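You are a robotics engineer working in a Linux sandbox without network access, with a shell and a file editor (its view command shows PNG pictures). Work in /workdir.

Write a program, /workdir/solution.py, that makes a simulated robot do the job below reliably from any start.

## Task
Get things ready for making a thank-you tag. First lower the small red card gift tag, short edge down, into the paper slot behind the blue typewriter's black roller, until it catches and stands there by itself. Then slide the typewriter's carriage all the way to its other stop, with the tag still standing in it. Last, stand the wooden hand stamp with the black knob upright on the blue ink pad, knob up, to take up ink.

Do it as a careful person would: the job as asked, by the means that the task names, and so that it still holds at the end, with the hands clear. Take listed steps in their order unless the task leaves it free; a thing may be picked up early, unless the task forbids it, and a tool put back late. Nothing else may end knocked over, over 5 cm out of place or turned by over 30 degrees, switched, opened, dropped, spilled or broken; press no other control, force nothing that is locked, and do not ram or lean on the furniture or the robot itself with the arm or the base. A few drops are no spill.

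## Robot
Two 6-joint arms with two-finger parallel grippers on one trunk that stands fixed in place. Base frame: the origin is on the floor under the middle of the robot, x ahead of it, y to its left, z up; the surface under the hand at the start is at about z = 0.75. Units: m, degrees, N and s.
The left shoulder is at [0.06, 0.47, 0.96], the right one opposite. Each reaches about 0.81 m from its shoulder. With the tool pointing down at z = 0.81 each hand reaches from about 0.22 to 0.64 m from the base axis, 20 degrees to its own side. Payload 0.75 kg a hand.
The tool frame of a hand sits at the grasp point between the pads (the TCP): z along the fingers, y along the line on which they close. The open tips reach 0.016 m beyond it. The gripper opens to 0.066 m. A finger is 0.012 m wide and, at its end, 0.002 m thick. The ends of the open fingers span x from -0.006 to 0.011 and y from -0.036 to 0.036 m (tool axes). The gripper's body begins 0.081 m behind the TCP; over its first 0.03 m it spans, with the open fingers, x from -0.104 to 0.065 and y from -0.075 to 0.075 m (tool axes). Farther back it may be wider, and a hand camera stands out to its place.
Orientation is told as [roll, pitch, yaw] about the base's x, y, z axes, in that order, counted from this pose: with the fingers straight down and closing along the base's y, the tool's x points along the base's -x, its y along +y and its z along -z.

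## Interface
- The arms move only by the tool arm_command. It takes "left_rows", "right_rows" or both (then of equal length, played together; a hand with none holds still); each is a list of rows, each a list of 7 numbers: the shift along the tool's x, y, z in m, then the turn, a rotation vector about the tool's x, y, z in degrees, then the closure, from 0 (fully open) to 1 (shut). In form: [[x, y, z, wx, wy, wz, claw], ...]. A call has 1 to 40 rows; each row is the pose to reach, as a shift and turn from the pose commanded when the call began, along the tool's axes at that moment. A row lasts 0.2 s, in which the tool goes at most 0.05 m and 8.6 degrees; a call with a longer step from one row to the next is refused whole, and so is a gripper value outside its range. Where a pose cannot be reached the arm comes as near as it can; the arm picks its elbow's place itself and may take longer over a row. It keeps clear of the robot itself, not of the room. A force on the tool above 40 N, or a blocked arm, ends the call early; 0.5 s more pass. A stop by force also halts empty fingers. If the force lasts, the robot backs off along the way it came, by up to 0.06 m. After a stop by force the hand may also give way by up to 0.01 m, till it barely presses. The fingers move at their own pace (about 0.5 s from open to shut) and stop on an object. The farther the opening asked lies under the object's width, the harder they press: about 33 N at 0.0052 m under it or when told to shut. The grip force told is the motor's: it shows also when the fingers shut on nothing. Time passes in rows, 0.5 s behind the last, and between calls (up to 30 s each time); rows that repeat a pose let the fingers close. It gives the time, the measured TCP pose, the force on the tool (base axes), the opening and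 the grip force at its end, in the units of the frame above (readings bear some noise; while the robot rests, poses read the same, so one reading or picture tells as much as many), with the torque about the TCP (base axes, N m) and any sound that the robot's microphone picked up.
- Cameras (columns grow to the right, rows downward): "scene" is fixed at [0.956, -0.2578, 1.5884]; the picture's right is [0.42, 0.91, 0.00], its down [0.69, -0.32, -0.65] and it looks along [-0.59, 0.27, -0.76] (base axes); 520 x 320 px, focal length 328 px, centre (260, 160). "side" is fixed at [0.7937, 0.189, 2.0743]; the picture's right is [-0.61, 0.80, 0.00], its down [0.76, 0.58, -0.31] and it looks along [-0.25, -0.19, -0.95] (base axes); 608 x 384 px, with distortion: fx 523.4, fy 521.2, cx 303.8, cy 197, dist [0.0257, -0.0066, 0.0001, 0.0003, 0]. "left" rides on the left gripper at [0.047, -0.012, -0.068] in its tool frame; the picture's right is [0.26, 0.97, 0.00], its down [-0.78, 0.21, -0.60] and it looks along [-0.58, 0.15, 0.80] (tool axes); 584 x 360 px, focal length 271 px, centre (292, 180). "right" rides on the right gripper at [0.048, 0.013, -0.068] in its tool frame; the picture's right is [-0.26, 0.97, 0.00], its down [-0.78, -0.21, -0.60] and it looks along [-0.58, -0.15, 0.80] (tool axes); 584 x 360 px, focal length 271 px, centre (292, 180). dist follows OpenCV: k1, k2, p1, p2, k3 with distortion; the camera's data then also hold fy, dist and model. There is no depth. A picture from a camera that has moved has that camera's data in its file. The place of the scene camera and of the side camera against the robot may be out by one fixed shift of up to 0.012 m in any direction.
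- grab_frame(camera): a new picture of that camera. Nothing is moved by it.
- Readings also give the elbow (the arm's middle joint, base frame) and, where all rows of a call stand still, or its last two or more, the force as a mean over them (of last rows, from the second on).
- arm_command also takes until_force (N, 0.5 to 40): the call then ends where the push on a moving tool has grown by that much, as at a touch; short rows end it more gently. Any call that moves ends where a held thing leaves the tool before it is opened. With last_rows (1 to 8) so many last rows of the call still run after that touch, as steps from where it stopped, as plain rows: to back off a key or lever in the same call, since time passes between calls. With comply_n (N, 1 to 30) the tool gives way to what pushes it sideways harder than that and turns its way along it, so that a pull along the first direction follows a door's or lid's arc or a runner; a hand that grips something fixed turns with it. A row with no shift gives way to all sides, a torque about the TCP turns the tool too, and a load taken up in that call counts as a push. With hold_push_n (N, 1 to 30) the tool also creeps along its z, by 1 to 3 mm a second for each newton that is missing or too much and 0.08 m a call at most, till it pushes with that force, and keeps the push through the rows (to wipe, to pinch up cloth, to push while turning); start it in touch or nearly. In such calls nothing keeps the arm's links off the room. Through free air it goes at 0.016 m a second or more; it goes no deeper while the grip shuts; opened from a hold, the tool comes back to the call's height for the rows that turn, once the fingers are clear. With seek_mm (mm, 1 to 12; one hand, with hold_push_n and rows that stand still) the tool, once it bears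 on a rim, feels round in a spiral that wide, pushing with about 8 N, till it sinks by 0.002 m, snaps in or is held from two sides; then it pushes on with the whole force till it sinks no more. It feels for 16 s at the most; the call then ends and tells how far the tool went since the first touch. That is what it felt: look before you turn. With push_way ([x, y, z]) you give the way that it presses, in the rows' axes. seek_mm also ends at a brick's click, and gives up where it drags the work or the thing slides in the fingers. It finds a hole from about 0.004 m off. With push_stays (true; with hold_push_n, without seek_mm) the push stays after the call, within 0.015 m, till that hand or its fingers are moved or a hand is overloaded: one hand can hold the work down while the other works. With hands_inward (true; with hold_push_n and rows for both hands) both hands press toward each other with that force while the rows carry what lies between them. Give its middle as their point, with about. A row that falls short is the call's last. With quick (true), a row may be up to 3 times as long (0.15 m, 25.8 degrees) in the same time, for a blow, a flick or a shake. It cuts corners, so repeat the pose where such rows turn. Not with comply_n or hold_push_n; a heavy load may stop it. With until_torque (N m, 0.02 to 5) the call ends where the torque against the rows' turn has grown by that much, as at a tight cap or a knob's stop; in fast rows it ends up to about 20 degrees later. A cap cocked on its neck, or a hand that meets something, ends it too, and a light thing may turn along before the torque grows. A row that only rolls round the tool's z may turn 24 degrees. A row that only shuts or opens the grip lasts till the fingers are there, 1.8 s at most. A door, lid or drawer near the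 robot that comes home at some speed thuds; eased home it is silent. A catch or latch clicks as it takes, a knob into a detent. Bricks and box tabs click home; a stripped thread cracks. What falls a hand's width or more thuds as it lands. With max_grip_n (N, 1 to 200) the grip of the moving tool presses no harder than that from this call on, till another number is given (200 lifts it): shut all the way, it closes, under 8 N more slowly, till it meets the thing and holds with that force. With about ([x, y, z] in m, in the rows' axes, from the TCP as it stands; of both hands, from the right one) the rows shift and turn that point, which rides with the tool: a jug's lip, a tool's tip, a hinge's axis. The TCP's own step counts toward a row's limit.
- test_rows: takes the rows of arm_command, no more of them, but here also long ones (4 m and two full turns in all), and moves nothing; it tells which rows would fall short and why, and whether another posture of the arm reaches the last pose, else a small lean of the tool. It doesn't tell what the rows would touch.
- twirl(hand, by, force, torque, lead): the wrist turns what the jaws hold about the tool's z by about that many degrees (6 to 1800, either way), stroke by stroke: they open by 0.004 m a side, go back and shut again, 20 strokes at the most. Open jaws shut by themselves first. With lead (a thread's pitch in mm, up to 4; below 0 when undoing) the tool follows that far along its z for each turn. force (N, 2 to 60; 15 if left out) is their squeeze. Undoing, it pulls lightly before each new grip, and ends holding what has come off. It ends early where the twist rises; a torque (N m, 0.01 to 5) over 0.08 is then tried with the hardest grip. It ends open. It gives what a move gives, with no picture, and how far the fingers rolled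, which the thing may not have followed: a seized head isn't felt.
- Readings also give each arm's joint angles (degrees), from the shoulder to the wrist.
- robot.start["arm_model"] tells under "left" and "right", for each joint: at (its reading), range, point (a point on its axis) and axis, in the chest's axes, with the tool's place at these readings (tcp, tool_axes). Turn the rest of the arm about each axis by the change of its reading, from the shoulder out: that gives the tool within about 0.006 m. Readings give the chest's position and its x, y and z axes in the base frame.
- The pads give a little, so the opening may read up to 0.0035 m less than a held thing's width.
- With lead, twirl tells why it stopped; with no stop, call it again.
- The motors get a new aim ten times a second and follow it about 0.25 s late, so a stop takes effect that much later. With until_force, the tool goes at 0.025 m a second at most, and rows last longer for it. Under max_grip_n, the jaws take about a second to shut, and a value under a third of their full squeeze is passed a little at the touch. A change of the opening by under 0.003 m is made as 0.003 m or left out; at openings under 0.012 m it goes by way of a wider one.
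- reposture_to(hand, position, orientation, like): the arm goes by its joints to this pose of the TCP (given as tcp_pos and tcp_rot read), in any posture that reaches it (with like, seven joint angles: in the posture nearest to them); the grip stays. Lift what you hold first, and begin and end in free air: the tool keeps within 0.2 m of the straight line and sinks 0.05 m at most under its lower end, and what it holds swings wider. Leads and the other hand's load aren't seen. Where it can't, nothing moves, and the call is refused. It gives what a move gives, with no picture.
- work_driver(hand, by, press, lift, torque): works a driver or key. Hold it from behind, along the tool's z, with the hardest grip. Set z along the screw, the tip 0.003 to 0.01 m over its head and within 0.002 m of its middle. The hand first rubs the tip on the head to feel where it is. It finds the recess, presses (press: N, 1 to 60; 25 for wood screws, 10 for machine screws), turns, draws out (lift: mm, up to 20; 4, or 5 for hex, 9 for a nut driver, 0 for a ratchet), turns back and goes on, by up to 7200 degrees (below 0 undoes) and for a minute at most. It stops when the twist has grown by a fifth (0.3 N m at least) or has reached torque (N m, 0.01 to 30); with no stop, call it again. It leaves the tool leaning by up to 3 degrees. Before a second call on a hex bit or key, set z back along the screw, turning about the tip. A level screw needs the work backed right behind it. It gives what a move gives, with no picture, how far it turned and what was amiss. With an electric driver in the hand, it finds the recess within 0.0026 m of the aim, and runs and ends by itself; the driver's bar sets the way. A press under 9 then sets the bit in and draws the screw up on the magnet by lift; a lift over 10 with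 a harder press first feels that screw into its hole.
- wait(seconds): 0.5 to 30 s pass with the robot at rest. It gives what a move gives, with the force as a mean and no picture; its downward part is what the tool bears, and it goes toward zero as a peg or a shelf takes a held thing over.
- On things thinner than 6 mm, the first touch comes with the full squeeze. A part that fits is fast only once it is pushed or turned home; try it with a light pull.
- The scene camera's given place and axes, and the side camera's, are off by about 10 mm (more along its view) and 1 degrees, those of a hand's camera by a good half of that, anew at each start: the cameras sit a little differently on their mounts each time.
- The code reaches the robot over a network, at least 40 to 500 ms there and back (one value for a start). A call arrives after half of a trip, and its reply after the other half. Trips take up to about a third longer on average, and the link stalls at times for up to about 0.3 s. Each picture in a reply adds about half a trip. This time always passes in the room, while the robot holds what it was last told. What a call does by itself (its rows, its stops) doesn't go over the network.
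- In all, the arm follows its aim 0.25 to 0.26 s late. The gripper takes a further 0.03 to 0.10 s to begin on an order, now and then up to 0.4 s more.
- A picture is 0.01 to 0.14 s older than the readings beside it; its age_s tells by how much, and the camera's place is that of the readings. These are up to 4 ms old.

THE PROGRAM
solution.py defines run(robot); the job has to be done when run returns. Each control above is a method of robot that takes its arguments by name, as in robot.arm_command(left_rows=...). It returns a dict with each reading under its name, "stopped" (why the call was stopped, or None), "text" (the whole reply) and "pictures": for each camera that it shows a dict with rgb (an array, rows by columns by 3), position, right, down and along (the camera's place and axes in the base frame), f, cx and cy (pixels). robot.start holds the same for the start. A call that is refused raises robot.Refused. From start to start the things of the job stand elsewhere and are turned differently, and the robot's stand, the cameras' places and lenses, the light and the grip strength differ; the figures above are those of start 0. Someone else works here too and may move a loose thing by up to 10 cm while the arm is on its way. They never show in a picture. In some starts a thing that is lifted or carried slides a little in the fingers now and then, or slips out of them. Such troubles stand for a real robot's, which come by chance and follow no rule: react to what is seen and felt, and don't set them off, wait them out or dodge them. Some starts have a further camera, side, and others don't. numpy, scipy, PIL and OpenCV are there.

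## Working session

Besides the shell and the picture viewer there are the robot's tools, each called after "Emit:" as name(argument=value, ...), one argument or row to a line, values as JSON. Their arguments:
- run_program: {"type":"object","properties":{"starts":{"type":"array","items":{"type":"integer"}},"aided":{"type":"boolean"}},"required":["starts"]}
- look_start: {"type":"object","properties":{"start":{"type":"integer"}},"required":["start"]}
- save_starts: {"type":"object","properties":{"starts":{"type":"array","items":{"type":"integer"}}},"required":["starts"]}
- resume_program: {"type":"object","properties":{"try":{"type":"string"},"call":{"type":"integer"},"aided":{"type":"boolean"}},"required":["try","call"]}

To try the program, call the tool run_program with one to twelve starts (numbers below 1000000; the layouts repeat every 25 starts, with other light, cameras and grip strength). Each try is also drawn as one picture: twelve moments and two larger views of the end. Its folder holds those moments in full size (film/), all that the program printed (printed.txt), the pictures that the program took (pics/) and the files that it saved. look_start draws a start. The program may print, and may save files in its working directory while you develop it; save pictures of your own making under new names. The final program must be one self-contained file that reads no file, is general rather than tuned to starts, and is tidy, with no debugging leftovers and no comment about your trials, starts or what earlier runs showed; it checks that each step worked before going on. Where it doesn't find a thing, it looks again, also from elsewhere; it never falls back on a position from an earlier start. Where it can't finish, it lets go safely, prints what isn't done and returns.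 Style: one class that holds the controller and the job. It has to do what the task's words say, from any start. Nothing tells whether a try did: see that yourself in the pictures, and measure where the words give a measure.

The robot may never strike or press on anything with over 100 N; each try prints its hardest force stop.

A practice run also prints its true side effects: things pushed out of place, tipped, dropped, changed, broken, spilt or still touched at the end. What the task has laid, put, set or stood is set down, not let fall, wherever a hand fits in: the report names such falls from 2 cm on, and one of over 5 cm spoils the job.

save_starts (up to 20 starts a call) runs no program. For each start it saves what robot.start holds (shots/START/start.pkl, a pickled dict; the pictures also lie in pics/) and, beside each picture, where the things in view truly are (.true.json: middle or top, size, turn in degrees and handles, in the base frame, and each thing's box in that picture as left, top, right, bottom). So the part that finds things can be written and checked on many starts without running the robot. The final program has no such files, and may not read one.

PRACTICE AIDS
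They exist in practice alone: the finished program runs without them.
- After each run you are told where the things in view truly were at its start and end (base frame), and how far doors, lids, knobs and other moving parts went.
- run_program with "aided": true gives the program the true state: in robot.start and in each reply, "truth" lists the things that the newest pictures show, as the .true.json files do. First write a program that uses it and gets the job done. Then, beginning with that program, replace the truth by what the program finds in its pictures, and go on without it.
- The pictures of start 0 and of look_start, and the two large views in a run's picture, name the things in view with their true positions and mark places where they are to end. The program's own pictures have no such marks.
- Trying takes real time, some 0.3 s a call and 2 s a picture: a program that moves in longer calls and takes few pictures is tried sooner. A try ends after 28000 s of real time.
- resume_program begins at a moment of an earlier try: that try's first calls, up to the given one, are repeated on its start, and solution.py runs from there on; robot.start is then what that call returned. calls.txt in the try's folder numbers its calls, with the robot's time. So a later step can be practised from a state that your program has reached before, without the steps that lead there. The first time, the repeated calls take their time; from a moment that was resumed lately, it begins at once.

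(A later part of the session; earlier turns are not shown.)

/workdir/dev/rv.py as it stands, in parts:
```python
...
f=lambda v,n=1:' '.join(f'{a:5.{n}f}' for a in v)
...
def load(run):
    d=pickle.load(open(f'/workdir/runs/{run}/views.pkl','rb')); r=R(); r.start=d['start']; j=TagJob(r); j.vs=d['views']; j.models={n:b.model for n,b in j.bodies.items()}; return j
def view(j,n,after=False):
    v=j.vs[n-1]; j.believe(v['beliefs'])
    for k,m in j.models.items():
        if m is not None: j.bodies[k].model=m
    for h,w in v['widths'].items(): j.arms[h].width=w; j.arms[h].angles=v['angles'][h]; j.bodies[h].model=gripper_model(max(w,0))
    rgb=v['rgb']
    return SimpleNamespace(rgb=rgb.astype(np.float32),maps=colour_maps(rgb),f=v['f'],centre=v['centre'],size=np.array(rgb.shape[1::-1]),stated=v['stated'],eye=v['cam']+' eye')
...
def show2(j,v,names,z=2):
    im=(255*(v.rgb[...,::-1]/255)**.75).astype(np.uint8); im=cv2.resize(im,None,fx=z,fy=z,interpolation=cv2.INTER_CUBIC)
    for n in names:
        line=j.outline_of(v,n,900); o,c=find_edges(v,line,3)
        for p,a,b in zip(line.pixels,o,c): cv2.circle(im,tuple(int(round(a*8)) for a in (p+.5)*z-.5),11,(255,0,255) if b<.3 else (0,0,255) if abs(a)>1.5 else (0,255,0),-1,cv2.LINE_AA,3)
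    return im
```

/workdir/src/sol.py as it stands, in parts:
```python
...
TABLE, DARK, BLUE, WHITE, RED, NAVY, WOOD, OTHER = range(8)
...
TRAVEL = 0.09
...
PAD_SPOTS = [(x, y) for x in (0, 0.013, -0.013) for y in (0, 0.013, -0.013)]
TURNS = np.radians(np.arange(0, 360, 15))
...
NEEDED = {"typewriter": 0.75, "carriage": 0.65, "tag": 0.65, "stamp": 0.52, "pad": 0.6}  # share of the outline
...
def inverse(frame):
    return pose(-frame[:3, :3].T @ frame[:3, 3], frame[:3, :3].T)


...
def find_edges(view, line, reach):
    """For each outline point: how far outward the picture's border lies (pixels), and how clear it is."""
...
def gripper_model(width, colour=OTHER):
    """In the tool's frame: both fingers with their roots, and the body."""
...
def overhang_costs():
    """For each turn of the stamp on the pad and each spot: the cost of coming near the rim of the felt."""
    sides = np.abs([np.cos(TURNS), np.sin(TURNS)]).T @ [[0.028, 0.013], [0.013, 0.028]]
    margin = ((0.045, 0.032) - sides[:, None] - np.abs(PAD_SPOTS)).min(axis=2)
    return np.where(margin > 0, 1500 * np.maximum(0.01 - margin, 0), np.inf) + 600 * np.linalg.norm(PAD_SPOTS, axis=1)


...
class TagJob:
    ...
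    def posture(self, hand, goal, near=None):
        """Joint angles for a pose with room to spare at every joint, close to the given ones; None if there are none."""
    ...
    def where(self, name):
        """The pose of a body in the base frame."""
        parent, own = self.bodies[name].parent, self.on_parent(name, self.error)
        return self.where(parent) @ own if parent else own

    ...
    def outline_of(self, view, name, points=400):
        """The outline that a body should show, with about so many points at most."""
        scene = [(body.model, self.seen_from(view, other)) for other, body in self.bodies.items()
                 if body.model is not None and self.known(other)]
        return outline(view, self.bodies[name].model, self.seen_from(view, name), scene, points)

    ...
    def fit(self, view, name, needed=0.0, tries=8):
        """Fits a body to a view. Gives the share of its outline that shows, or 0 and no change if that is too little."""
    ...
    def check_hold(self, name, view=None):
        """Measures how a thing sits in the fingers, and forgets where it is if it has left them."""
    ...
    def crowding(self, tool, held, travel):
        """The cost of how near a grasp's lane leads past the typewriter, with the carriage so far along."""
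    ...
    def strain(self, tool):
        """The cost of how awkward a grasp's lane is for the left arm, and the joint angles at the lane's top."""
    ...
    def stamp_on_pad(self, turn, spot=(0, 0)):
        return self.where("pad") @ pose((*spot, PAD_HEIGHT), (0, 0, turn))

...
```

```bash
cd /workdir/dev; cat > t_k2.py <<'E'
from rv import *
import sol
sol.NEEDED.update(typewriter=0,carriage=0)
ims=[]
for run,n in (('029_start39',35),('029_start40',35),('027_start37',35),('027_start34',35)):
    j=load(run); v=view(j,n); j.fit(v,'typewriter'); j.fit(v,'carriage')
    im=show2(j,v,['typewriter','carriage'])[:480,:800]; ims.append(im)
    line=j.outline_of(v,'typewriter',900); o,c=find_edges(v,line,3); k=(line.inside==BLUE)
    P=np.rint(line.pixels-2.5*line.out).astype(int); Q=np.rint(line.pixels+2.5*line.out).astype(int)
    for i in np.flatnonzero(k)[::12]: print(run,line.pixels[i].round(),v.rgb[P[i,1],P[i,0]],v.rgb[Q[i,1],Q[i,0]],round(c[i],2),round(o[i],1))
cv2.imwrite('../view/m.png',np.vstack([np.hstack(ims[:2]),np.hstack(ims[2:])]))
E
python t_k2.py
```

```text
029_start39 [327. 163.] [64. 80. 86.] [160. 146. 119.] 0.71 0.9
029_start39 [329. 155.] [ 89. 109. 122.] [166. 155. 133.] 0.69 0.2
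029_start39 [ 16. 225.] [74. 77. 69.] [125. 113.  85.] 0.52 0.7
029_start39 [311. 167.] [105.  99.  85.] [87. 78. 60.] 0.15 1.5
029_start39 [249. 179.] [52. 62. 67.] [60. 53. 39.] 0.53 -0.5
029_start39 [145. 200.] [40. 44. 48.] [66. 61. 54.] 0.3 -0.8
029_start39 [126. 204.] [58. 61. 54.] [54. 48. 31.] 0.29 -0.6
029_start39 [106. 207.] [53. 56. 49.] [63. 58. 44.] 0.22 -0.7
029_start39 [ 87. 211.] [55. 59. 55.] [54. 46. 32.] 0.24 1.6
029_start39 [ 68. 215.] [52. 55. 51.] [71. 67. 54.] 0.26 -0.7
029_start39 [ 49. 219.] [61. 65. 57.] [69. 60. 47.] 0.29 0.8
029_start39 [ 30. 223.] [47. 49. 44.] [64. 56. 38.] 0.26 -0.8
029_start39 [123. 203.] [71. 71. 60.] [66. 59. 43.] 0.2 0.7
029_start39 [104. 207.] [67. 69. 62.] [74. 67. 55.] 0.28 2.1
029_start39 [ 85. 211.] [57. 63. 61.] [82. 78. 67.] 0.31 2.3
029_start39 [ 66. 215.] [74. 76. 67.] [78. 74. 65.] 0.29 -0.0
029_start39 [ 47. 219.] [68. 72. 65.] [73. 66. 52.] 0.33 0.9
029_start39 [ 28. 222.] [60. 61. 56.] [77. 68. 51.] 0.24 0.0
029_start39 [ 11. 225.] [72. 72. 62.] [139. 126.  93.] 0.38 1.0
029_start40 [  5. 224.] [112. 107.  86.] [168. 146. 104.] 0.18 0.6
029_start40 [330. 146.] [116. 136. 148.] [193. 178. 149.] 0.72 0.4
029_start40 [ 15. 224.] [65. 67. 58.] [161. 141. 102.] 0.56 1.5
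029_start40 [316. 159.] [72. 86. 90.] [88. 76. 58.] 0.68 0.6
029_start40 [282. 167.] [110.  91.  63.] [89. 78. 56.] 0.01 -0.2
029_start40 [263. 171.] [53. 63. 65.] [74. 67. 48.] 0.56 1.5
029_start40 [245. 175.] [50. 56. 59.] [62. 53. 36.] 0.55 -0.4
029_start40 [126. 201.] [48. 52. 42.] [59. 55. 36.] 0.15 1.7
029_start40 [108. 205.] [54. 58. 52.] [52. 44. 27.] 0.28 1.5
029_start40 [ 89. 209.] [52. 55. 46.] [64. 51. 32.] 0.23 -0.6
029_start40 [ 70. 213.] [51. 56. 45.] [62. 52. 34.] 0.26 -0.7
029_start40 [ 52. 217.] [49. 55. 48.] [54. 45. 27.] 0.36 1.6
029_start40 [ 33. 221.] [53. 56. 48.] [64. 54. 35.] 0.29 1.4
029_start40 [124. 201.] [67. 68. 56.] [81. 75. 54.] 0.19 0.2
029_start40 [105. 205.] [71. 72. 60.] [85. 79. 59.] 0.25 0.2
029_start40 [ 87. 209.] [86. 85. 67.] [98. 90. 70.] 0.22 0.1
029_start40 [ 68. 213.] [49. 53. 43.] [86. 78. 60.] 0.23 0.1
029_start40 [ 49. 217.] [55. 57. 51.] [64. 55. 38.] 0.28 0.2
029_start40 [ 31. 221.] [57. 58. 48.] [79. 68. 48.] 0.34 0.1
029_start40 [ 11. 224.] [97. 92. 78.] [163. 144. 106.] 0.39 1.8
027_start37 [324. 153.] [61. 78. 84.] [148. 135. 112.] 0.67 0.7
027_start37 [326. 141.] [ 87. 108. 123.] [165. 151. 130.] 0.68 0.2
027_start37 [316. 155.] [56. 71. 77.] [72. 64. 47.] 0.74 0.6
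027_start37 [298. 159.] [65. 73. 73.] [53. 49. 34.] 0.44 1.8
027_start37 [281. 162.] [77. 77. 63.] [54. 51. 34.] 0.13 2.0
027_start37 [263. 166.] [69. 67. 61.] [62. 57. 41.] 0.28 1.9
027_start37 [245. 169.] [44. 56. 58.] [43. 36. 25.] 0.58 1.6
027_start37 [228. 173.] [36. 44. 47.] [66. 60. 44.] 0.62 -0.1
027_start37 [ 57. 206.] [46. 48. 42.] [49. 44. 34.] 0.28 -0.3
027_start37 [ 39. 210.] [41. 47. 45.] [54. 50. 36.] 0.27 -0.6
027_start37 [ 22. 213.] [42. 48. 45.] [50. 45. 28.] 0.41 -0.2
027_start37 [  4. 217.] [38. 46. 42.] [77. 68. 50.] 0.55 -0.3
027_start34 [327. 154.] [ 91. 117. 126.] [191. 187. 158.] 0.64 0.1
027_start34 [330. 143.] [122. 157. 178.] [209. 203. 184.] 0.63 0.0
027_start34 [ 15. 216.] [71. 81. 74.] [160. 153. 116.] 0.56 0.6
027_start34 [315. 156.] [ 78. 101. 114.] [95. 94. 73.] 0.66 1.2
027_start34 [297. 160.] [ 88. 101. 100.] [72. 69. 48.] 0.33 1.4
027_start34 [279. 164.] [ 94. 101.  96.] [82. 79. 61.] 0.29 1.5
027_start34 [261. 167.] [66. 80. 86.] [70. 68. 50.] 0.58 -1.5
027_start34 [243. 171.] [70. 82. 81.] [80. 79. 59.] 0.59 -1.5
027_start34 [225. 175.] [63. 68. 66.] [85. 80. 61.] 0.27 -1.3
027_start34 [ 80. 204.] [73. 83. 75.] [74. 71. 54.] 0.3 1.1
027_start34 [ 62. 208.] [60. 69. 62.] [80. 79. 64.] 0.31 -1.6
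027_start34 [ 44. 211.] [68. 77. 71.] [59. 56. 39.] 0.22 1.2
027_start34 [ 26. 215.] [62. 72. 65.] [102.  98.  70.] 0.49 -1.7
027_start34 [ 12. 216.] [88. 95. 86.] [167. 159. 123.] 0.57 0.9
```

View /workdir/view/m.png

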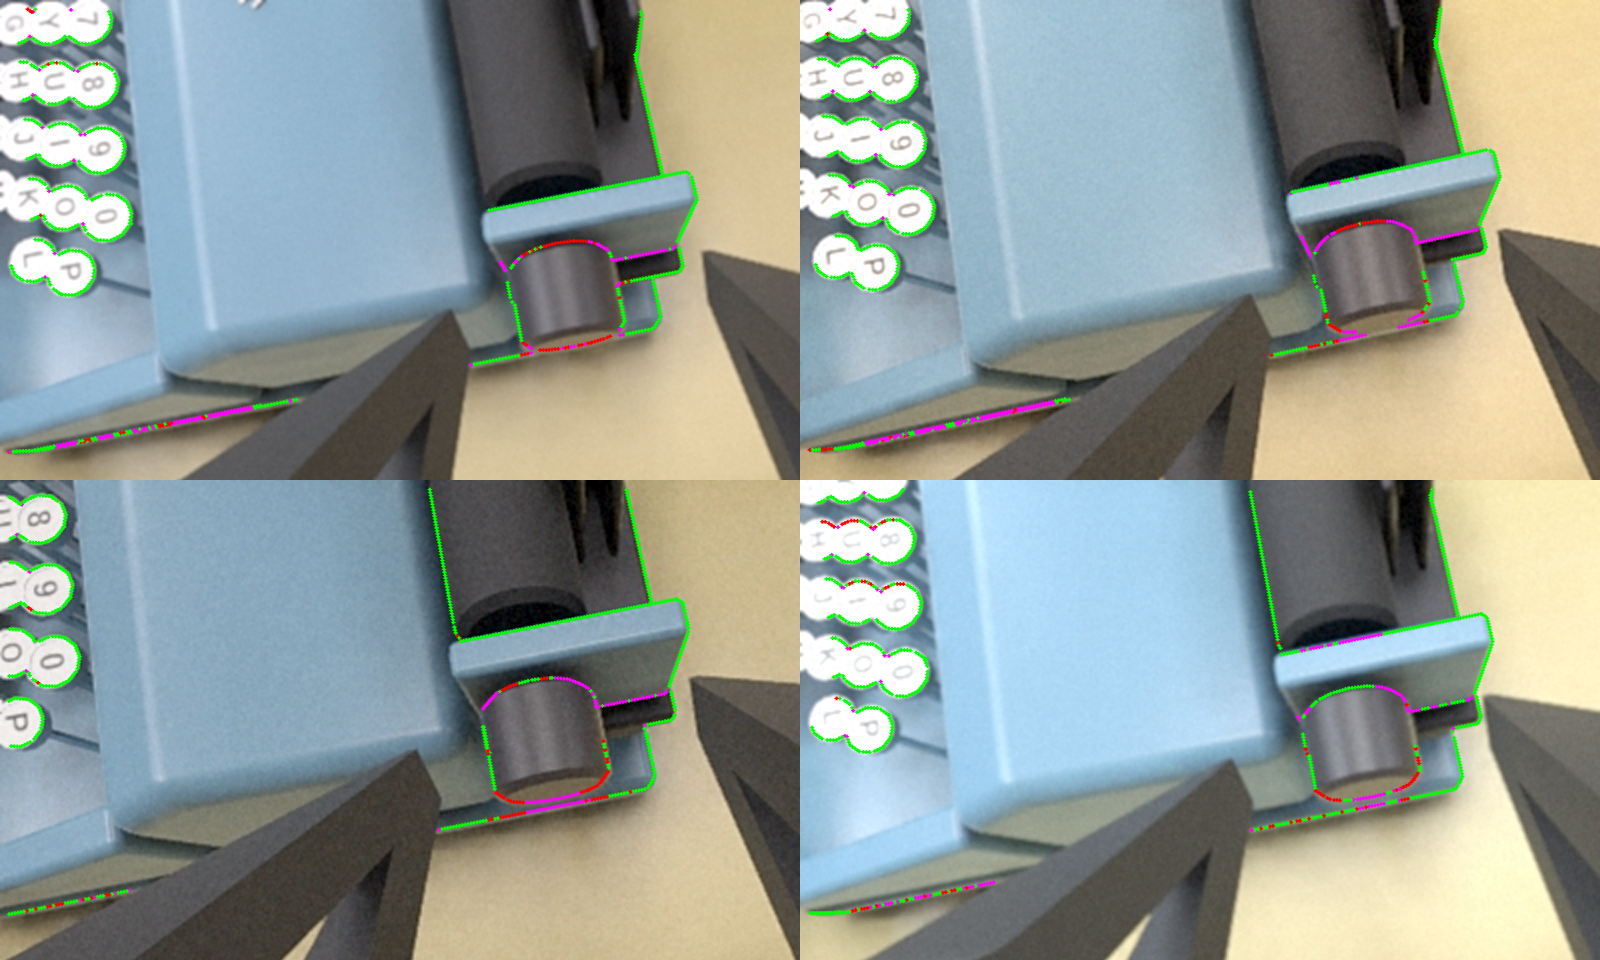

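```bash
cd /workdir/dev; cat > stats.py <<'E'
import sys,glob,re,collections,numpy as np
D=collections.defaultdict(list)
for run in sorted(sum([glob.glob('/workdir/runs/'+p+'*') for p in sys.argv[1:]],[])):
    try: L=open(run+'/log.txt').read().split('\n')
    except: continue
    step='';k=0;ctx=None
    for l in L:
        w=l.split()
        if not w: continue
        if w[0]=='STEP': step=w[1];k=0
        if w[0]=='PIC': k+=1; ctx=(step,w[2],' '.join(w[3:]) or str(min(k,3)) if step!='insert_tag' else ' '.join(w[3:]));n=w[1];first=set()
        if w[0] in('fit','refi','find') and ctx:
            D[ctx+(w[0],w[1])].append((float(w[2]),run[-11:].split('/')[-1]+':'+n))
for k,v in sorted(D.items()):
    s=np.array([a for a,_ in v]); nz=s[s>0]
    print(f'{" ".join(k):70s} n {len(s):3d} zero {len(s)-len(nz):3d}', ('min %.2f p10 %.2f med %.2f'%(nz.min(),np.percentile(nz,10),np.median(nz)) if len(nz) else ''),[b for a,b in v if a==0][:2] if len(nz)>0.6*len(s) else '')
E
python stats.py 026 027 029
```

```text
ink_stamp left 1 fit carriage                                          n   7 zero   1 min 0.89 p10 0.92 med 0.96 ['026_start47:34']
ink_stamp left 1 fit typewriter                                        n  12 zero   5 min 0.80 p10 0.85 med 0.97 
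ink_stamp left 1 refi pad                                              n  12 zero   0 min 0.86 p10 0.88 med 0.97 []
ink_stamp left 1 refi stamp                                            n   4 zero   0 min 0.93 p10 0.94 med 0.96 []
ink_stamp left 2 fit carriage                                          n  11 zero   2 min 0.91 p10 0.93 med 0.98 ['026_start47:35', '027_start36:35']
ink_stamp left 2 fit typewriter                                        n  12 zero   1 min 0.84 p10 0.87 med 0.99 ['027_start31:35']
ink_stamp left 2 refi pad                                              n   4 zero   0 min 0.87 p10 0.88 med 0.95 []
ink_stamp left 2 refi stamp                                            n  16 zero   0 min 0.75 p10 0.90 med 0.97 []
ink_stamp left 3 fit carriage                                          n  17 zero   3 min 0.91 p10 0.93 med 0.97 ['026_start47:44', '026_start47:45']
ink_stamp left 3 fit typewriter                                        n  34 zero  17 min 0.87 p10 0.89 med 0.99 
ink_stamp left 3 refi pad                                              n  59 zero   0 min 0.81 p10 0.92 med 0.98 []
ink_stamp left 3 refi stamp                                            n 125 zero   0 min 0.77 p10 0.91 med 0.97 []
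ink_stamp scene 3 fit carriage                                         n   1 zero   0 min 0.96 p10 0.96 med 0.96 []
ink_stamp scene 3 fit typewriter                                       n   1 zero   0 min 0.94 p10 0.94 med 0.94 []
ink_stamp scene 3 refi pad                                             n   1 zero   0 min 0.90 p10 0.90 med 0.90 []
ink_stamp scene 3 refi stamp                                           n   1 zero   0 min 0.86 p10 0.86 med 0.86 []
ink_stamp side 3 fit carriage                                          n   1 zero   0 min 0.92 p10 0.92 med 0.92 []
ink_stamp side 3 fit typewriter                                        n   1 zero   0 min 0.91 p10 0.91 med 0.91 []
ink_stamp side 3 refi pad                                              n   1 zero   0 min 1.00 p10 1.00 med 1.00 []
ink_stamp side 3 refi stamp                                            n   1 zero   0 min 0.93 p10 0.93 med 0.93 []
insert_tag left  fit carriage                                          n 135 zero   0 min 0.90 p10 0.92 med 0.96 []
insert_tag left  fit typewriter                                        n 135 zero   0 min 0.90 p10 0.94 med 0.97 []
insert_tag left  refi tag                                              n 116 zero   0 min 0.86 p10 0.94 med 0.98 []
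insert_tag right  fit carriage                                         n 152 zero  12 min 0.67 p10 0.88 med 0.99 ['027_start29:18', '027_start30:17']
insert_tag right  fit typewriter                                       n 152 zero   0 min 0.89 p10 0.94 med 0.98 []
insert_tag right  refi carriage                                        n  18 zero   0 min 0.84 p10 0.87 med 0.91 []
insert_tag right  refi tag                                             n 244 zero   0 min 0.93 p10 0.97 med 1.00 []
insert_tag scene  fit carriage                                         n   1 zero   0 min 0.96 p10 0.96 med 0.96 []
insert_tag scene  fit typewriter                                       n   1 zero   0 min 0.95 p10 0.95 med 0.95 []
insert_tag scene  refi pad                                             n   1 zero   0 min 0.86 p10 0.86 med 0.86 []
insert_tag scene  refi stamp                                           n   1 zero   0 min 0.92 p10 0.92 med 0.92 []
insert_tag side  fit carriage                                          n   1 zero   0 min 0.96 p10 0.96 med 0.96 []
insert_tag side  fit typewriter                                        n   1 zero   0 min 0.99 p10 0.99 med 0.99 []
insert_tag side  refi pad                                              n   1 zero   0 min 0.89 p10 0.89 med 0.89 []
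insert_tag side  refi stamp                                            n   1 zero   0 min 0.82 p10 0.82 med 0.82 []
slide_carriage left 2 refi stamp                                       n   2 zero   0 min 0.92 p10 0.92 med 0.93 []
slide_carriage left 3 refi stamp                                       n   8 zero   0 min 0.93 p10 0.93 med 0.94 []
slide_carriage right 1 fit carriage                                    n  32 zero   0 min 0.73 p10 0.77 med 0.87 []
slide_carriage right 1 fit typewriter                                  n  34 zero   2 min 0.81 p10 0.86 med 0.89 ['029_start39:35', '029_start40:35']
slide_carriage right 1 refi carriage                                   n  16 zero   0 min 0.80 p10 0.84 med 0.91 []
slide_carriage right 1 refi tag                                        n  16 zero   0 min 0.93 p10 0.95 med 0.98 []
slide_carriage right 2 fit carriage                                    n  16 zero   0 min 0.88 p10 0.89 med 0.93 []
slide_carriage right 2 fit typewriter                                  n  16 zero   0 min 0.92 p10 0.94 med 0.96 []
slide_carriage right 3 fit carriage                                    n  32 zero   0 min 0.81 p10 0.84 med 0.89 []
slide_carriage right 3 fit typewriter                                  n  42 zero  10 min 0.87 p10 0.87 med 0.92 ['029_start39:39', '029_start39:45']
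slide_carriage right 3 refi carriage                                   n  16 zero   0 min 0.83 p10 0.85 med 0.90 []
slide_carriage right 3 refi tag                                        n  16 zero   0 min 0.93 p10 0.95 med 0.98 []
slide_carriage scene 3 fit carriage                                    n  10 zero   0 min 0.91 p10 0.92 med 0.93 []
slide_carriage scene 3 fit typewriter                                  n  10 zero   0 min 0.86 p10 0.86 med 0.92 []
slide_carriage scene 3 refi pad                                        n  10 zero   0 min 0.88 p10 0.88 med 0.95 []
slide_carriage side 3 fit carriage                                     n  10 zero   0 min 0.90 p10 0.90 med 0.92 []
slide_carriage side 3 fit typewriter                                   n  10 zero   0 min 1.00 p10 1.00 med 1.00 []
slide_carriage side 3 refi pad                                         n  10 zero   0 min 1.00 p10 1.00 med 1.00 []
survey left 1 fit left                                                 n  18 zero   0 min 0.97 p10 0.97 med 0.99 []
survey left 3 find typewriter                                          n   1 zero   1  
survey left 3 fit carriage                                             n  36 zero   0 min 0.91 p10 0.94 med 0.96 []
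survey left 3 fit typewriter                                           n  37 zero   1 min 0.91 p10 0.93 med 0.97 ['027_start28:5']
survey right 2 fit right                                               n  18 zero   3 min 0.78 p10 0.80 med 0.84 ['026_start43:2', '027_start26:2']
survey right 3 fit carriage                                            n  36 zero   0 min 0.84 p10 0.90 med 0.95 []
survey right 3 fit right                                               n   3 zero   0 min 0.80 p10 0.81 med 0.83 []
survey right 3 fit typewriter                                          n  36 zero   0 min 0.90 p10 0.93 med 0.96 []
survey scene 3 find pad                                                n  18 zero   0 min 0.81 p10 0.86 med 0.95 []
survey scene 3 find stamp                                              n  18 zero   1 min 0.66 p10 0.90 med 0.95 ['027_start34:3']
survey scene 3 find tag                                                n  18 zero   0 min 0.75 p10 0.96 med 0.98 []
survey scene 3 find typewriter                                         n  18 zero   0 min 0.78 p10 0.83 med 0.92 []
survey scene 3 fit carriage                                            n  18 zero   0 min 0.85 p10 0.89 med 0.94 []
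survey side 3 find pad                                                 n   2 zero   2  
survey side 3 find stamp                                               n   1 zero   0 min 0.90 p10 0.90 med 0.90 []
survey side 3 fit carriage                                             n  18 zero   0 min 0.88 p10 0.92 med 0.94 []
survey side 3 fit typewriter                                           n  18 zero   0 min 0.87 p10 0.94 med 0.99 []
survey side 3 refi pad                                                 n  18 zero   1 min 0.80 p10 0.84 med 0.96 ['027_start30:4']
survey side 3 refi stamp                                               n  17 zero   0 min 0.76 p10 0.79 med 0.90 []
survey side 3 refi tag                                                 n  18 zero   0 min 0.99 p10 1.00 med 1.00 []
take_stamp_early left 1 fit carriage                                   n  16 zero   7 min 0.86 p10 0.95 med 0.98 
take_stamp_early left 1 fit typewriter                                 n  18 zero   2 min 0.85 p10 0.88 med 0.99 ['026_start43:47', '027_start34:29']
take_stamp_early left 1 refi pad                                       n  18 zero   0 min 0.90 p10 0.91 med 0.97 []
take_stamp_early left 2 find stamp                                     n   1 zero   0 min 0.92 p10 0.92 med 0.92 []
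take_stamp_early left 2 fit carriage                                   n  17 zero   4 min 0.78 p10 0.93 med 0.96 ['026_start43:48', '026_start45:30']
take_stamp_early left 2 fit typewriter                                 n  18 zero   1 min 0.83 p10 0.87 med 0.98 ['027_start31:30']
take_stamp_early left 2 refi stamp                                     n  18 zero   1 min 0.88 p10 0.89 med 0.94 ['027_start29:31']
take_stamp_early left 3 refi stamp                                     n  24 zero   0 min 0.60 p10 0.85 med 0.94 []
```

```bash
cd /workdir/dev; cat > t_k3.py <<'E'
from rv import *
ims=[]
for run,n in (('026_start43',2),('027_start26',2),('027_start27',2),('027_start30',2)):
    j=load(run); v=view(j,n); j.bodies['right'].model=gripper_model(j.arms['right'].width,DARK); print(j.fit(v,'right',0.3,20), j.error[j.bodies['right eye'].slot].round(1))
    ims.append(cv2.resize(show2(j,v,['right']),None,fx=.7,fy=.7,interpolation=cv2.INTER_AREA))
cv2.imwrite('../view/m.png',np.vstack([np.hstack(ims[:2]),np.hstack(ims[2:])]))
E
python t_k3.py
```

```text
0.7378917378917375 [-0.5  0.1 -5.  -0.1  0.2  0.3]
0.749360613810742 [ 1.4  3.8  0.6 -0.1 -0.2 -0.3]
0.8160136286201024 [-8.7 -5.9  7.3 -0.4  0.2  0.1]
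0.8770685579196217 [-0.9  3.4  2.3 -0.3 -0.2  0.3]
```

View /workdir/view/m.png

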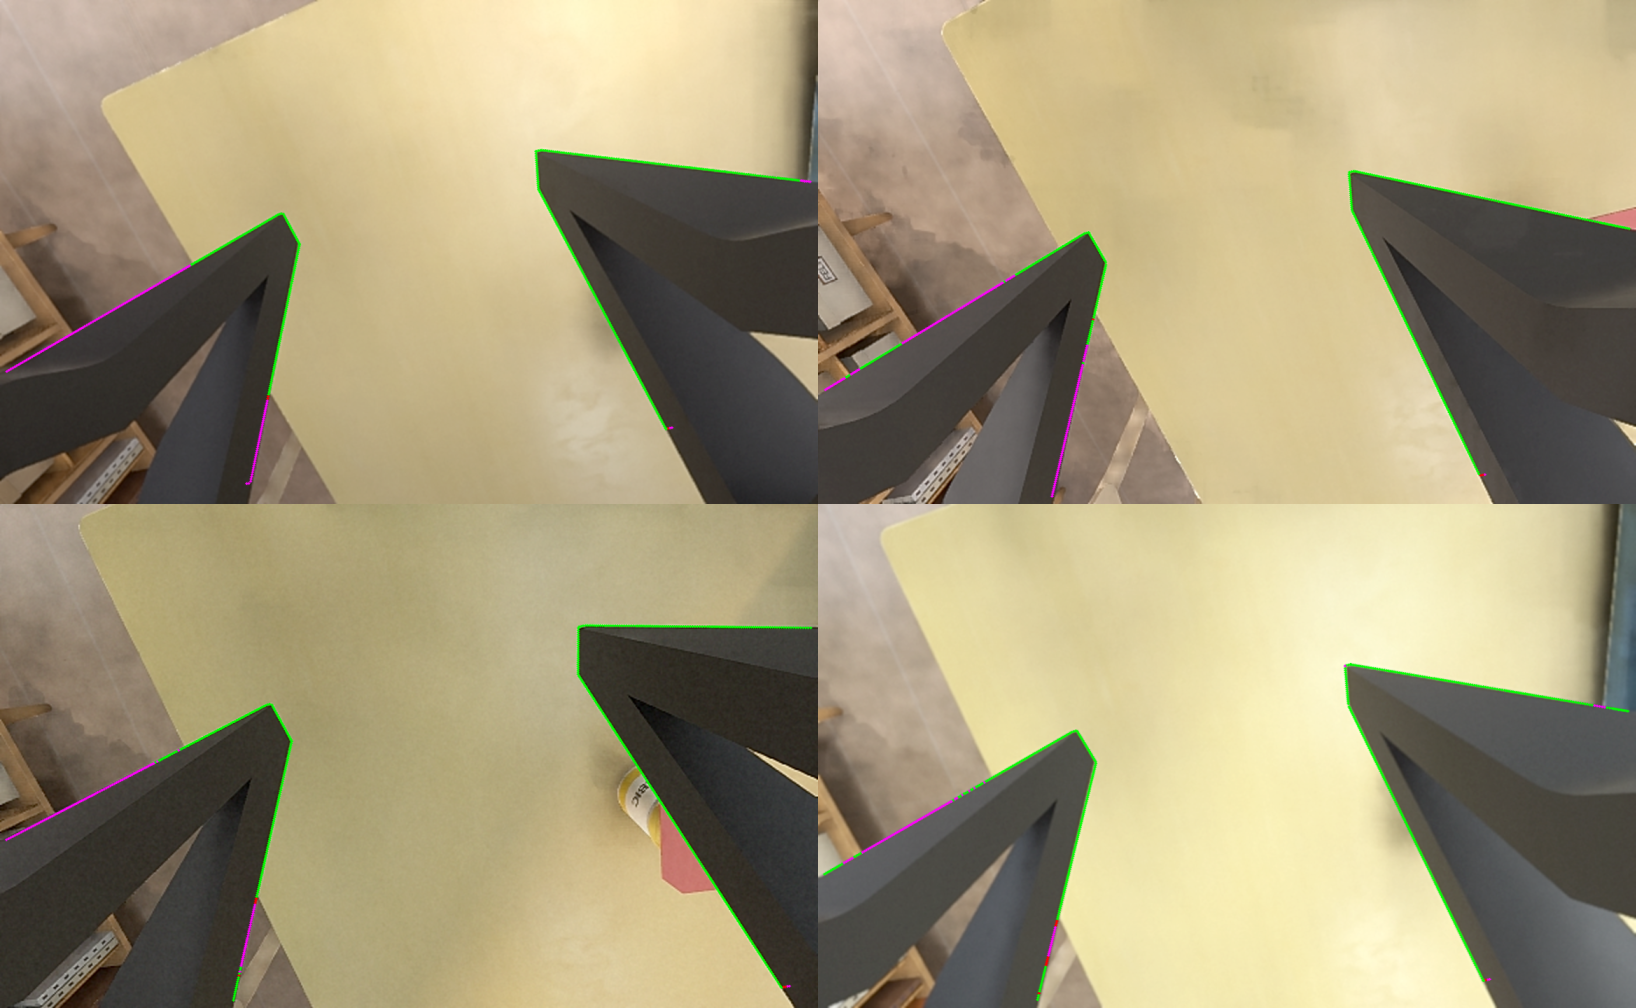

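```bash
cd /workdir/dev; sed -n 180,222p ../runs/027_start36/log.txt | cut -c1-200; cat > t_36.py <<'E'
from rv import *
j=load('027_start36'); 
import re
L=open('../runs/027_start36/log.txt').read().split('\n')
n=[int(l.split()[1]) for l in L[:218] if l.startswith('PIC')][-1]
v=view(j,n); j.check_hold('stamp',v)
held=inverse(j.where('left'))@j.where('stamp')
print(held.round(3))
for t in TURNS:
    tool=j.stamp_on_pad(t)@inverse(held); s,a=j.strain(tool)
    print(round(np.degrees(t)),round(s,1),j.posture('left',tool) is not None and f(j.posture('left',tool),0),[round(j.crowding(j.stamp_on_pad(t,sp)@inverse(held),held,TRAVEL)) if j.crowding(j.stamp_on_pad(t,sp)@inverse(held),held,TRAVEL)<np.inf else -1 for sp in PAD_SPOTS[:3]], overhang_costs()[int(round(np.degrees(t)/15))][:3].round())
E
python t_36.py
```

```text
STEP ink_stamp
l swing   452   288  1000 | e  -4.9   3.2  -6.3 1.6 | q    25     9    91     1    74    -0 | lag -0.06  0.12  0.91 -0.10  0.54  0.21 | F   -14     7    -4  t 164 
PIC 34 left
   fit  typewriter 0.97 494.0 -45.8 751.8 rot   0.1  -0.0   0.1 | q   0.4   0.0  -0.3  -1.4  -1.7   1.4 | h  -0.1   2.3   0.1   0.0   0.6  -0.3
   fit  carriage   0.99 travel 91.0 | q   0.4   0.0  -0.3  -1.4  -1.7   1.4 | h  -0.2   3.2   0.4   0.2   0.6  -0.3
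   refi pad        0.99 550.7 252.4 749.9 rot   0.0  -0.2 165.5 | q   0.4   0.0  -0.3  -1.4  -1.7   1.3 | h  -0.2   3.2   0.5   0.2   0.6  -0.3
l swing   379   382  1000 | e   3.4  -2.2 -10.1 1.4 | q    16     4   100     1    88     0 | lag  0.31  1.98 -0.34 -0.18 -0.32  0.10 | F    16    -5     2  t 166 
PIC 35 left
   fit  typewriter 1.00 494.2 -46.0 751.9 rot   0.2  -0.1   0.2 | q   0.5  -0.1  -0.1  -1.4  -1.8   1.5 | h  -0.2   3.5   0.8  -0.0   0.7  -0.4
   fit  carriage   0.00 travel 91.0 | q   0.5  -0.1  -0.1  -1.4  -1.8   1.5 | h  -0.2   3.5   0.8  -0.0   0.7  -0.4
   refi stamp      0.99 412.7 381.3 748.0 rot  -0.4   0.3 -174.3 | q   0.5  -0.1  -0.2  -1.4  -1.8   1.5 | h  -0.1   3.5   0.6  -0.0   0.8  -0.4
PLAN 0.09 22.4 (0, '   15     2   100     1    80   -11')
l swing   408   380   986 | e   0.0   0.0   0.0 0.0 | q    15     3   100     1    80   -11 | lag  0.20  1.59  0.72 -0.09  0.37  0.40 | F     1    -1    -5  t 170 
l grip 0.044 0.0441 0.1 F    -2     0    -5 
l glide   412   380   893 | e   0.3  -0.0   0.8 0.2 | q    14     9   112     1    60   -11 | lag  0.10  0.11 -0.44 -0.12  0.55  0.03 | F     3    -2     6  t 173 
PIC 36 left
   refi stamp      0.93 411.7 381.0 748.5 rot  -0.4   0.2 -173.9 | q   0.4  -0.1  -0.3  -1.4  -1.7   1.5 | h   0.1   3.4   1.8  -0.1   0.6  -0.3
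l glide   411   380   844 | e  -0.4   0.3   0.1 0.5 | q    15    14   115     1    52   -11 | lag -0.26  0.19 -0.51  0.14  0.81 -0.50 | F     3     0     7  t 175 
PIC 37 left
   refi stamp      0.96 413.7 379.7 749.0 rot  -0.3   0.1 -174.3 | q   0.4   0.2  -0.7  -1.4  -1.6   1.4 | h  -0.0   3.0   3.1  -0.1   0.5  -0.3
l glide   414   379   804 | e   0.1  -0.9  -0.2 0.3 | q    15    19   117     1    45   -11 | lag -0.07  0.08 -0.26 -0.02  0.24 -0.20 | F     4    -0     6  t 177 
PIC 38 left
   refi stamp      0.94 414.5 379.4 749.1 rot  -0.4   0.2 -174.2 | q   0.4   0.4  -1.0  -1.5  -1.4   1.4 | h  -0.0   2.7   3.9  -0.0   0.5  -0.3
l grip 0 0.023 29.9 F    -2     2     7 
l glide   415   378   814 | e   1.0  -0.5   1.6 0.2 | q    15    18   117     1    47   -11 | lag -0.08  2.09  0.78  0.11 -0.14 -0.26 | F    -3     1   -11  t 181 
l glide   412   380   895 | e   0.4  -0.5   0.8 0.4 | q    15     8   112     1    61   -11 | lag  0.25  1.93  0.99  0.00 -0.53  0.33 | F    -2     0   -10  t 183 
l glide   413   380  1000 | e  -0.6   1.1  -0.5 0.2 | q    15     1   100     1    80   -11 | lag  0.20  1.88  1.21 -0.18 -0.53  0.38 | F    -1    -0   -10  t 184 
PIC 39 left
   refi stamp      0.93 412.4 382.3 946.6 rot  -1.2   0.9 -173.2 err   0.6   0.7  -2.1  -0.8   0.1   0.8 | q   0.4   0.4  -1.0  -1.5  -1.4   1.4 | h  -0.0   2.7   3.9  -0.0   0.5  -0.3
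l swing   415   379  1000 | e  -2.5  -0.0  -3.7 0.5 | q    14     2   100     2    80   -12 | lag  0.19 -0.01  0.73 -0.16 -0.26  0.27 | F   -10     2    -3  t 186 
l glide   415   379   894 | e  -1.3   0.3  -1.1 0.2 | q    14     9   112     2    61   -13 | lag  0.11 -0.00  0.06  0.04  0.13 -0.00 | F     3    -2     6  t 188 
l glide   415   379   814 | e  -0.4  -0.4   0.5 0.1 | q    14    18   117     2    47   -13 | lag -0.17 -0.06 -0.05  0.12  0.30 -0.35 | F     4     1     6  t 190 
l glide   415   379   799 | e   0.5  -0.8   2.9 0.1 | q    14    20   117     2    45   -13 | lag -0.04 -0.34 -0.31  0.04  0.81 -0.30 | F     2     0    14  t 191 
l relax   415   378   802 | e  -0.4   0.1  -0.1 0.1 | q    14    20   117     2    45   -13 | lag -0.07  0.97  0.52  0.14  0.00 -0.22 | F    -7     1    -3  t 193 
l grip 0.044 0.0441 0.1 F     5    -2     0 
l glide   415   379   894 | e   0.1  -0.1   0.6 0.2 | q    14     9   111     2    61   -12 | lag  0.24  1.90  1.00 -0.06 -0.33 -0.03 | F    -2     0   -10  t 197 
l glide   415   379   894 | e   0.4  -0.1   0.4 0.2 | q    14     9   112     2    61   -13 | lag  0.20  1.84 -0.07 -0.07  0.20  0.17 | F    15    -5    -1  t 198 
l glide   415   379  1000 | e   0.5   0.4   0.7 0.2 | q    14     2    99     2    81   -12 | lag  0.07  2.07  0.71  0.03 -0.05 -0.22 | F    -1    -1    -8  t 200 
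TROUBLE Trouble('there is no clear way to the pad with the stamp held like this') ['ink_stamp', 'set_stamp', 'plan_setting']
REGROUP Trouble('there is no clear way to the pad with the stamp held like this')
l swing   380   420  1000 | e   1.0  -1.7  -8.4 1.9 | q     9    -4   108     2    80     7 | lag  0.11  1.71 -0.25  0.24  0.27 -0.56 | F    15    -3     4  t 201 
r swing   380  -420  1000 | e  -1.3  -1.0  -7.4 1.4 | q     9    -4   108    -1    80     8 | lag -0.17  0.94  0.42  0.05  0.02 -0.24 | F     3     0    -0  t 202 
PIC 40 scene
[[ 0.859 -0.513 -0.005  0.001]
 [-0.513 -0.859 -0.013  0.001]
 [ 0.003  0.013 -1.     0.053]
 [ 0.     0.     0.     1.   ]]
0 inf    24    46    64     3    71   -23 [0, 5, 0] [ 0. 14. 14.]
15 inf    24    46    64     2    71    -8 [0, 5, 0] [ 0. inf inf]
30 inf    24    46    64     2    71     7 [0, 17, 0] [ 5. inf inf]
45 inf    24    46    64     2    71    22 [0, 9, 0] [10. inf inf]
60 inf    24    46    64     2    71    37 [0, 15, 0] [13. inf inf]
75 inf    23    46    64     1    71    52 [8, 36, 0] [13. inf inf]
90 inf    23    46    65     1    71    67 [7, 33, 0] [ 9. inf inf]
105 inf    23    46    65     1    71    82 [2, 33, 0] [13. inf inf]
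120 inf    23    46    65     1    71    97 [11, 49, 0] [13. inf inf]
135 inf    23    46    65     0    71   112 [1, 17, 0] [10. inf inf]
150 inf    23    46    65     0    71   127 [0, 17, 0] [ 5. inf inf]
165 inf    23    46    65     0    72   142 [0, 22, 0] [ 0. inf inf]
180 inf    24    46    65     1    72   157 [0, 5, 0] [ 0. 14. 14.]
195 inf False [0, 20, 0] [ 0. inf inf]
210 inf False [0, 20, 0] [ 5. inf inf]
225 inf    24    46    65     1    72  -158 [0, 30, 0] [10. inf inf]
240 inf    24    46    65     1    73  -143 [0, 2, 0] [13. inf inf]
255 inf    24    46    65     2    73  -128 [2, 2, 0] [13. inf inf]
270 inf    24    46    65     2    73  -113 [0, 1, 0] [ 9. inf inf]
285 inf    24    46    65     2    72   -98 [0, 2, 0] [13. inf inf]
300 inf    24    46    65     2    72   -83 [1, 8, 0] [13. inf inf]
315 inf    24    46    65     3    72   -68 [0, 15, 0] [10. inf inf]
330 inf    24    46    64     3    72   -53 [0, 27, 0] [ 5. inf inf]
345 inf    24    46    64     3    72   -38 [0, 18, 0] [ 0. inf inf]
```

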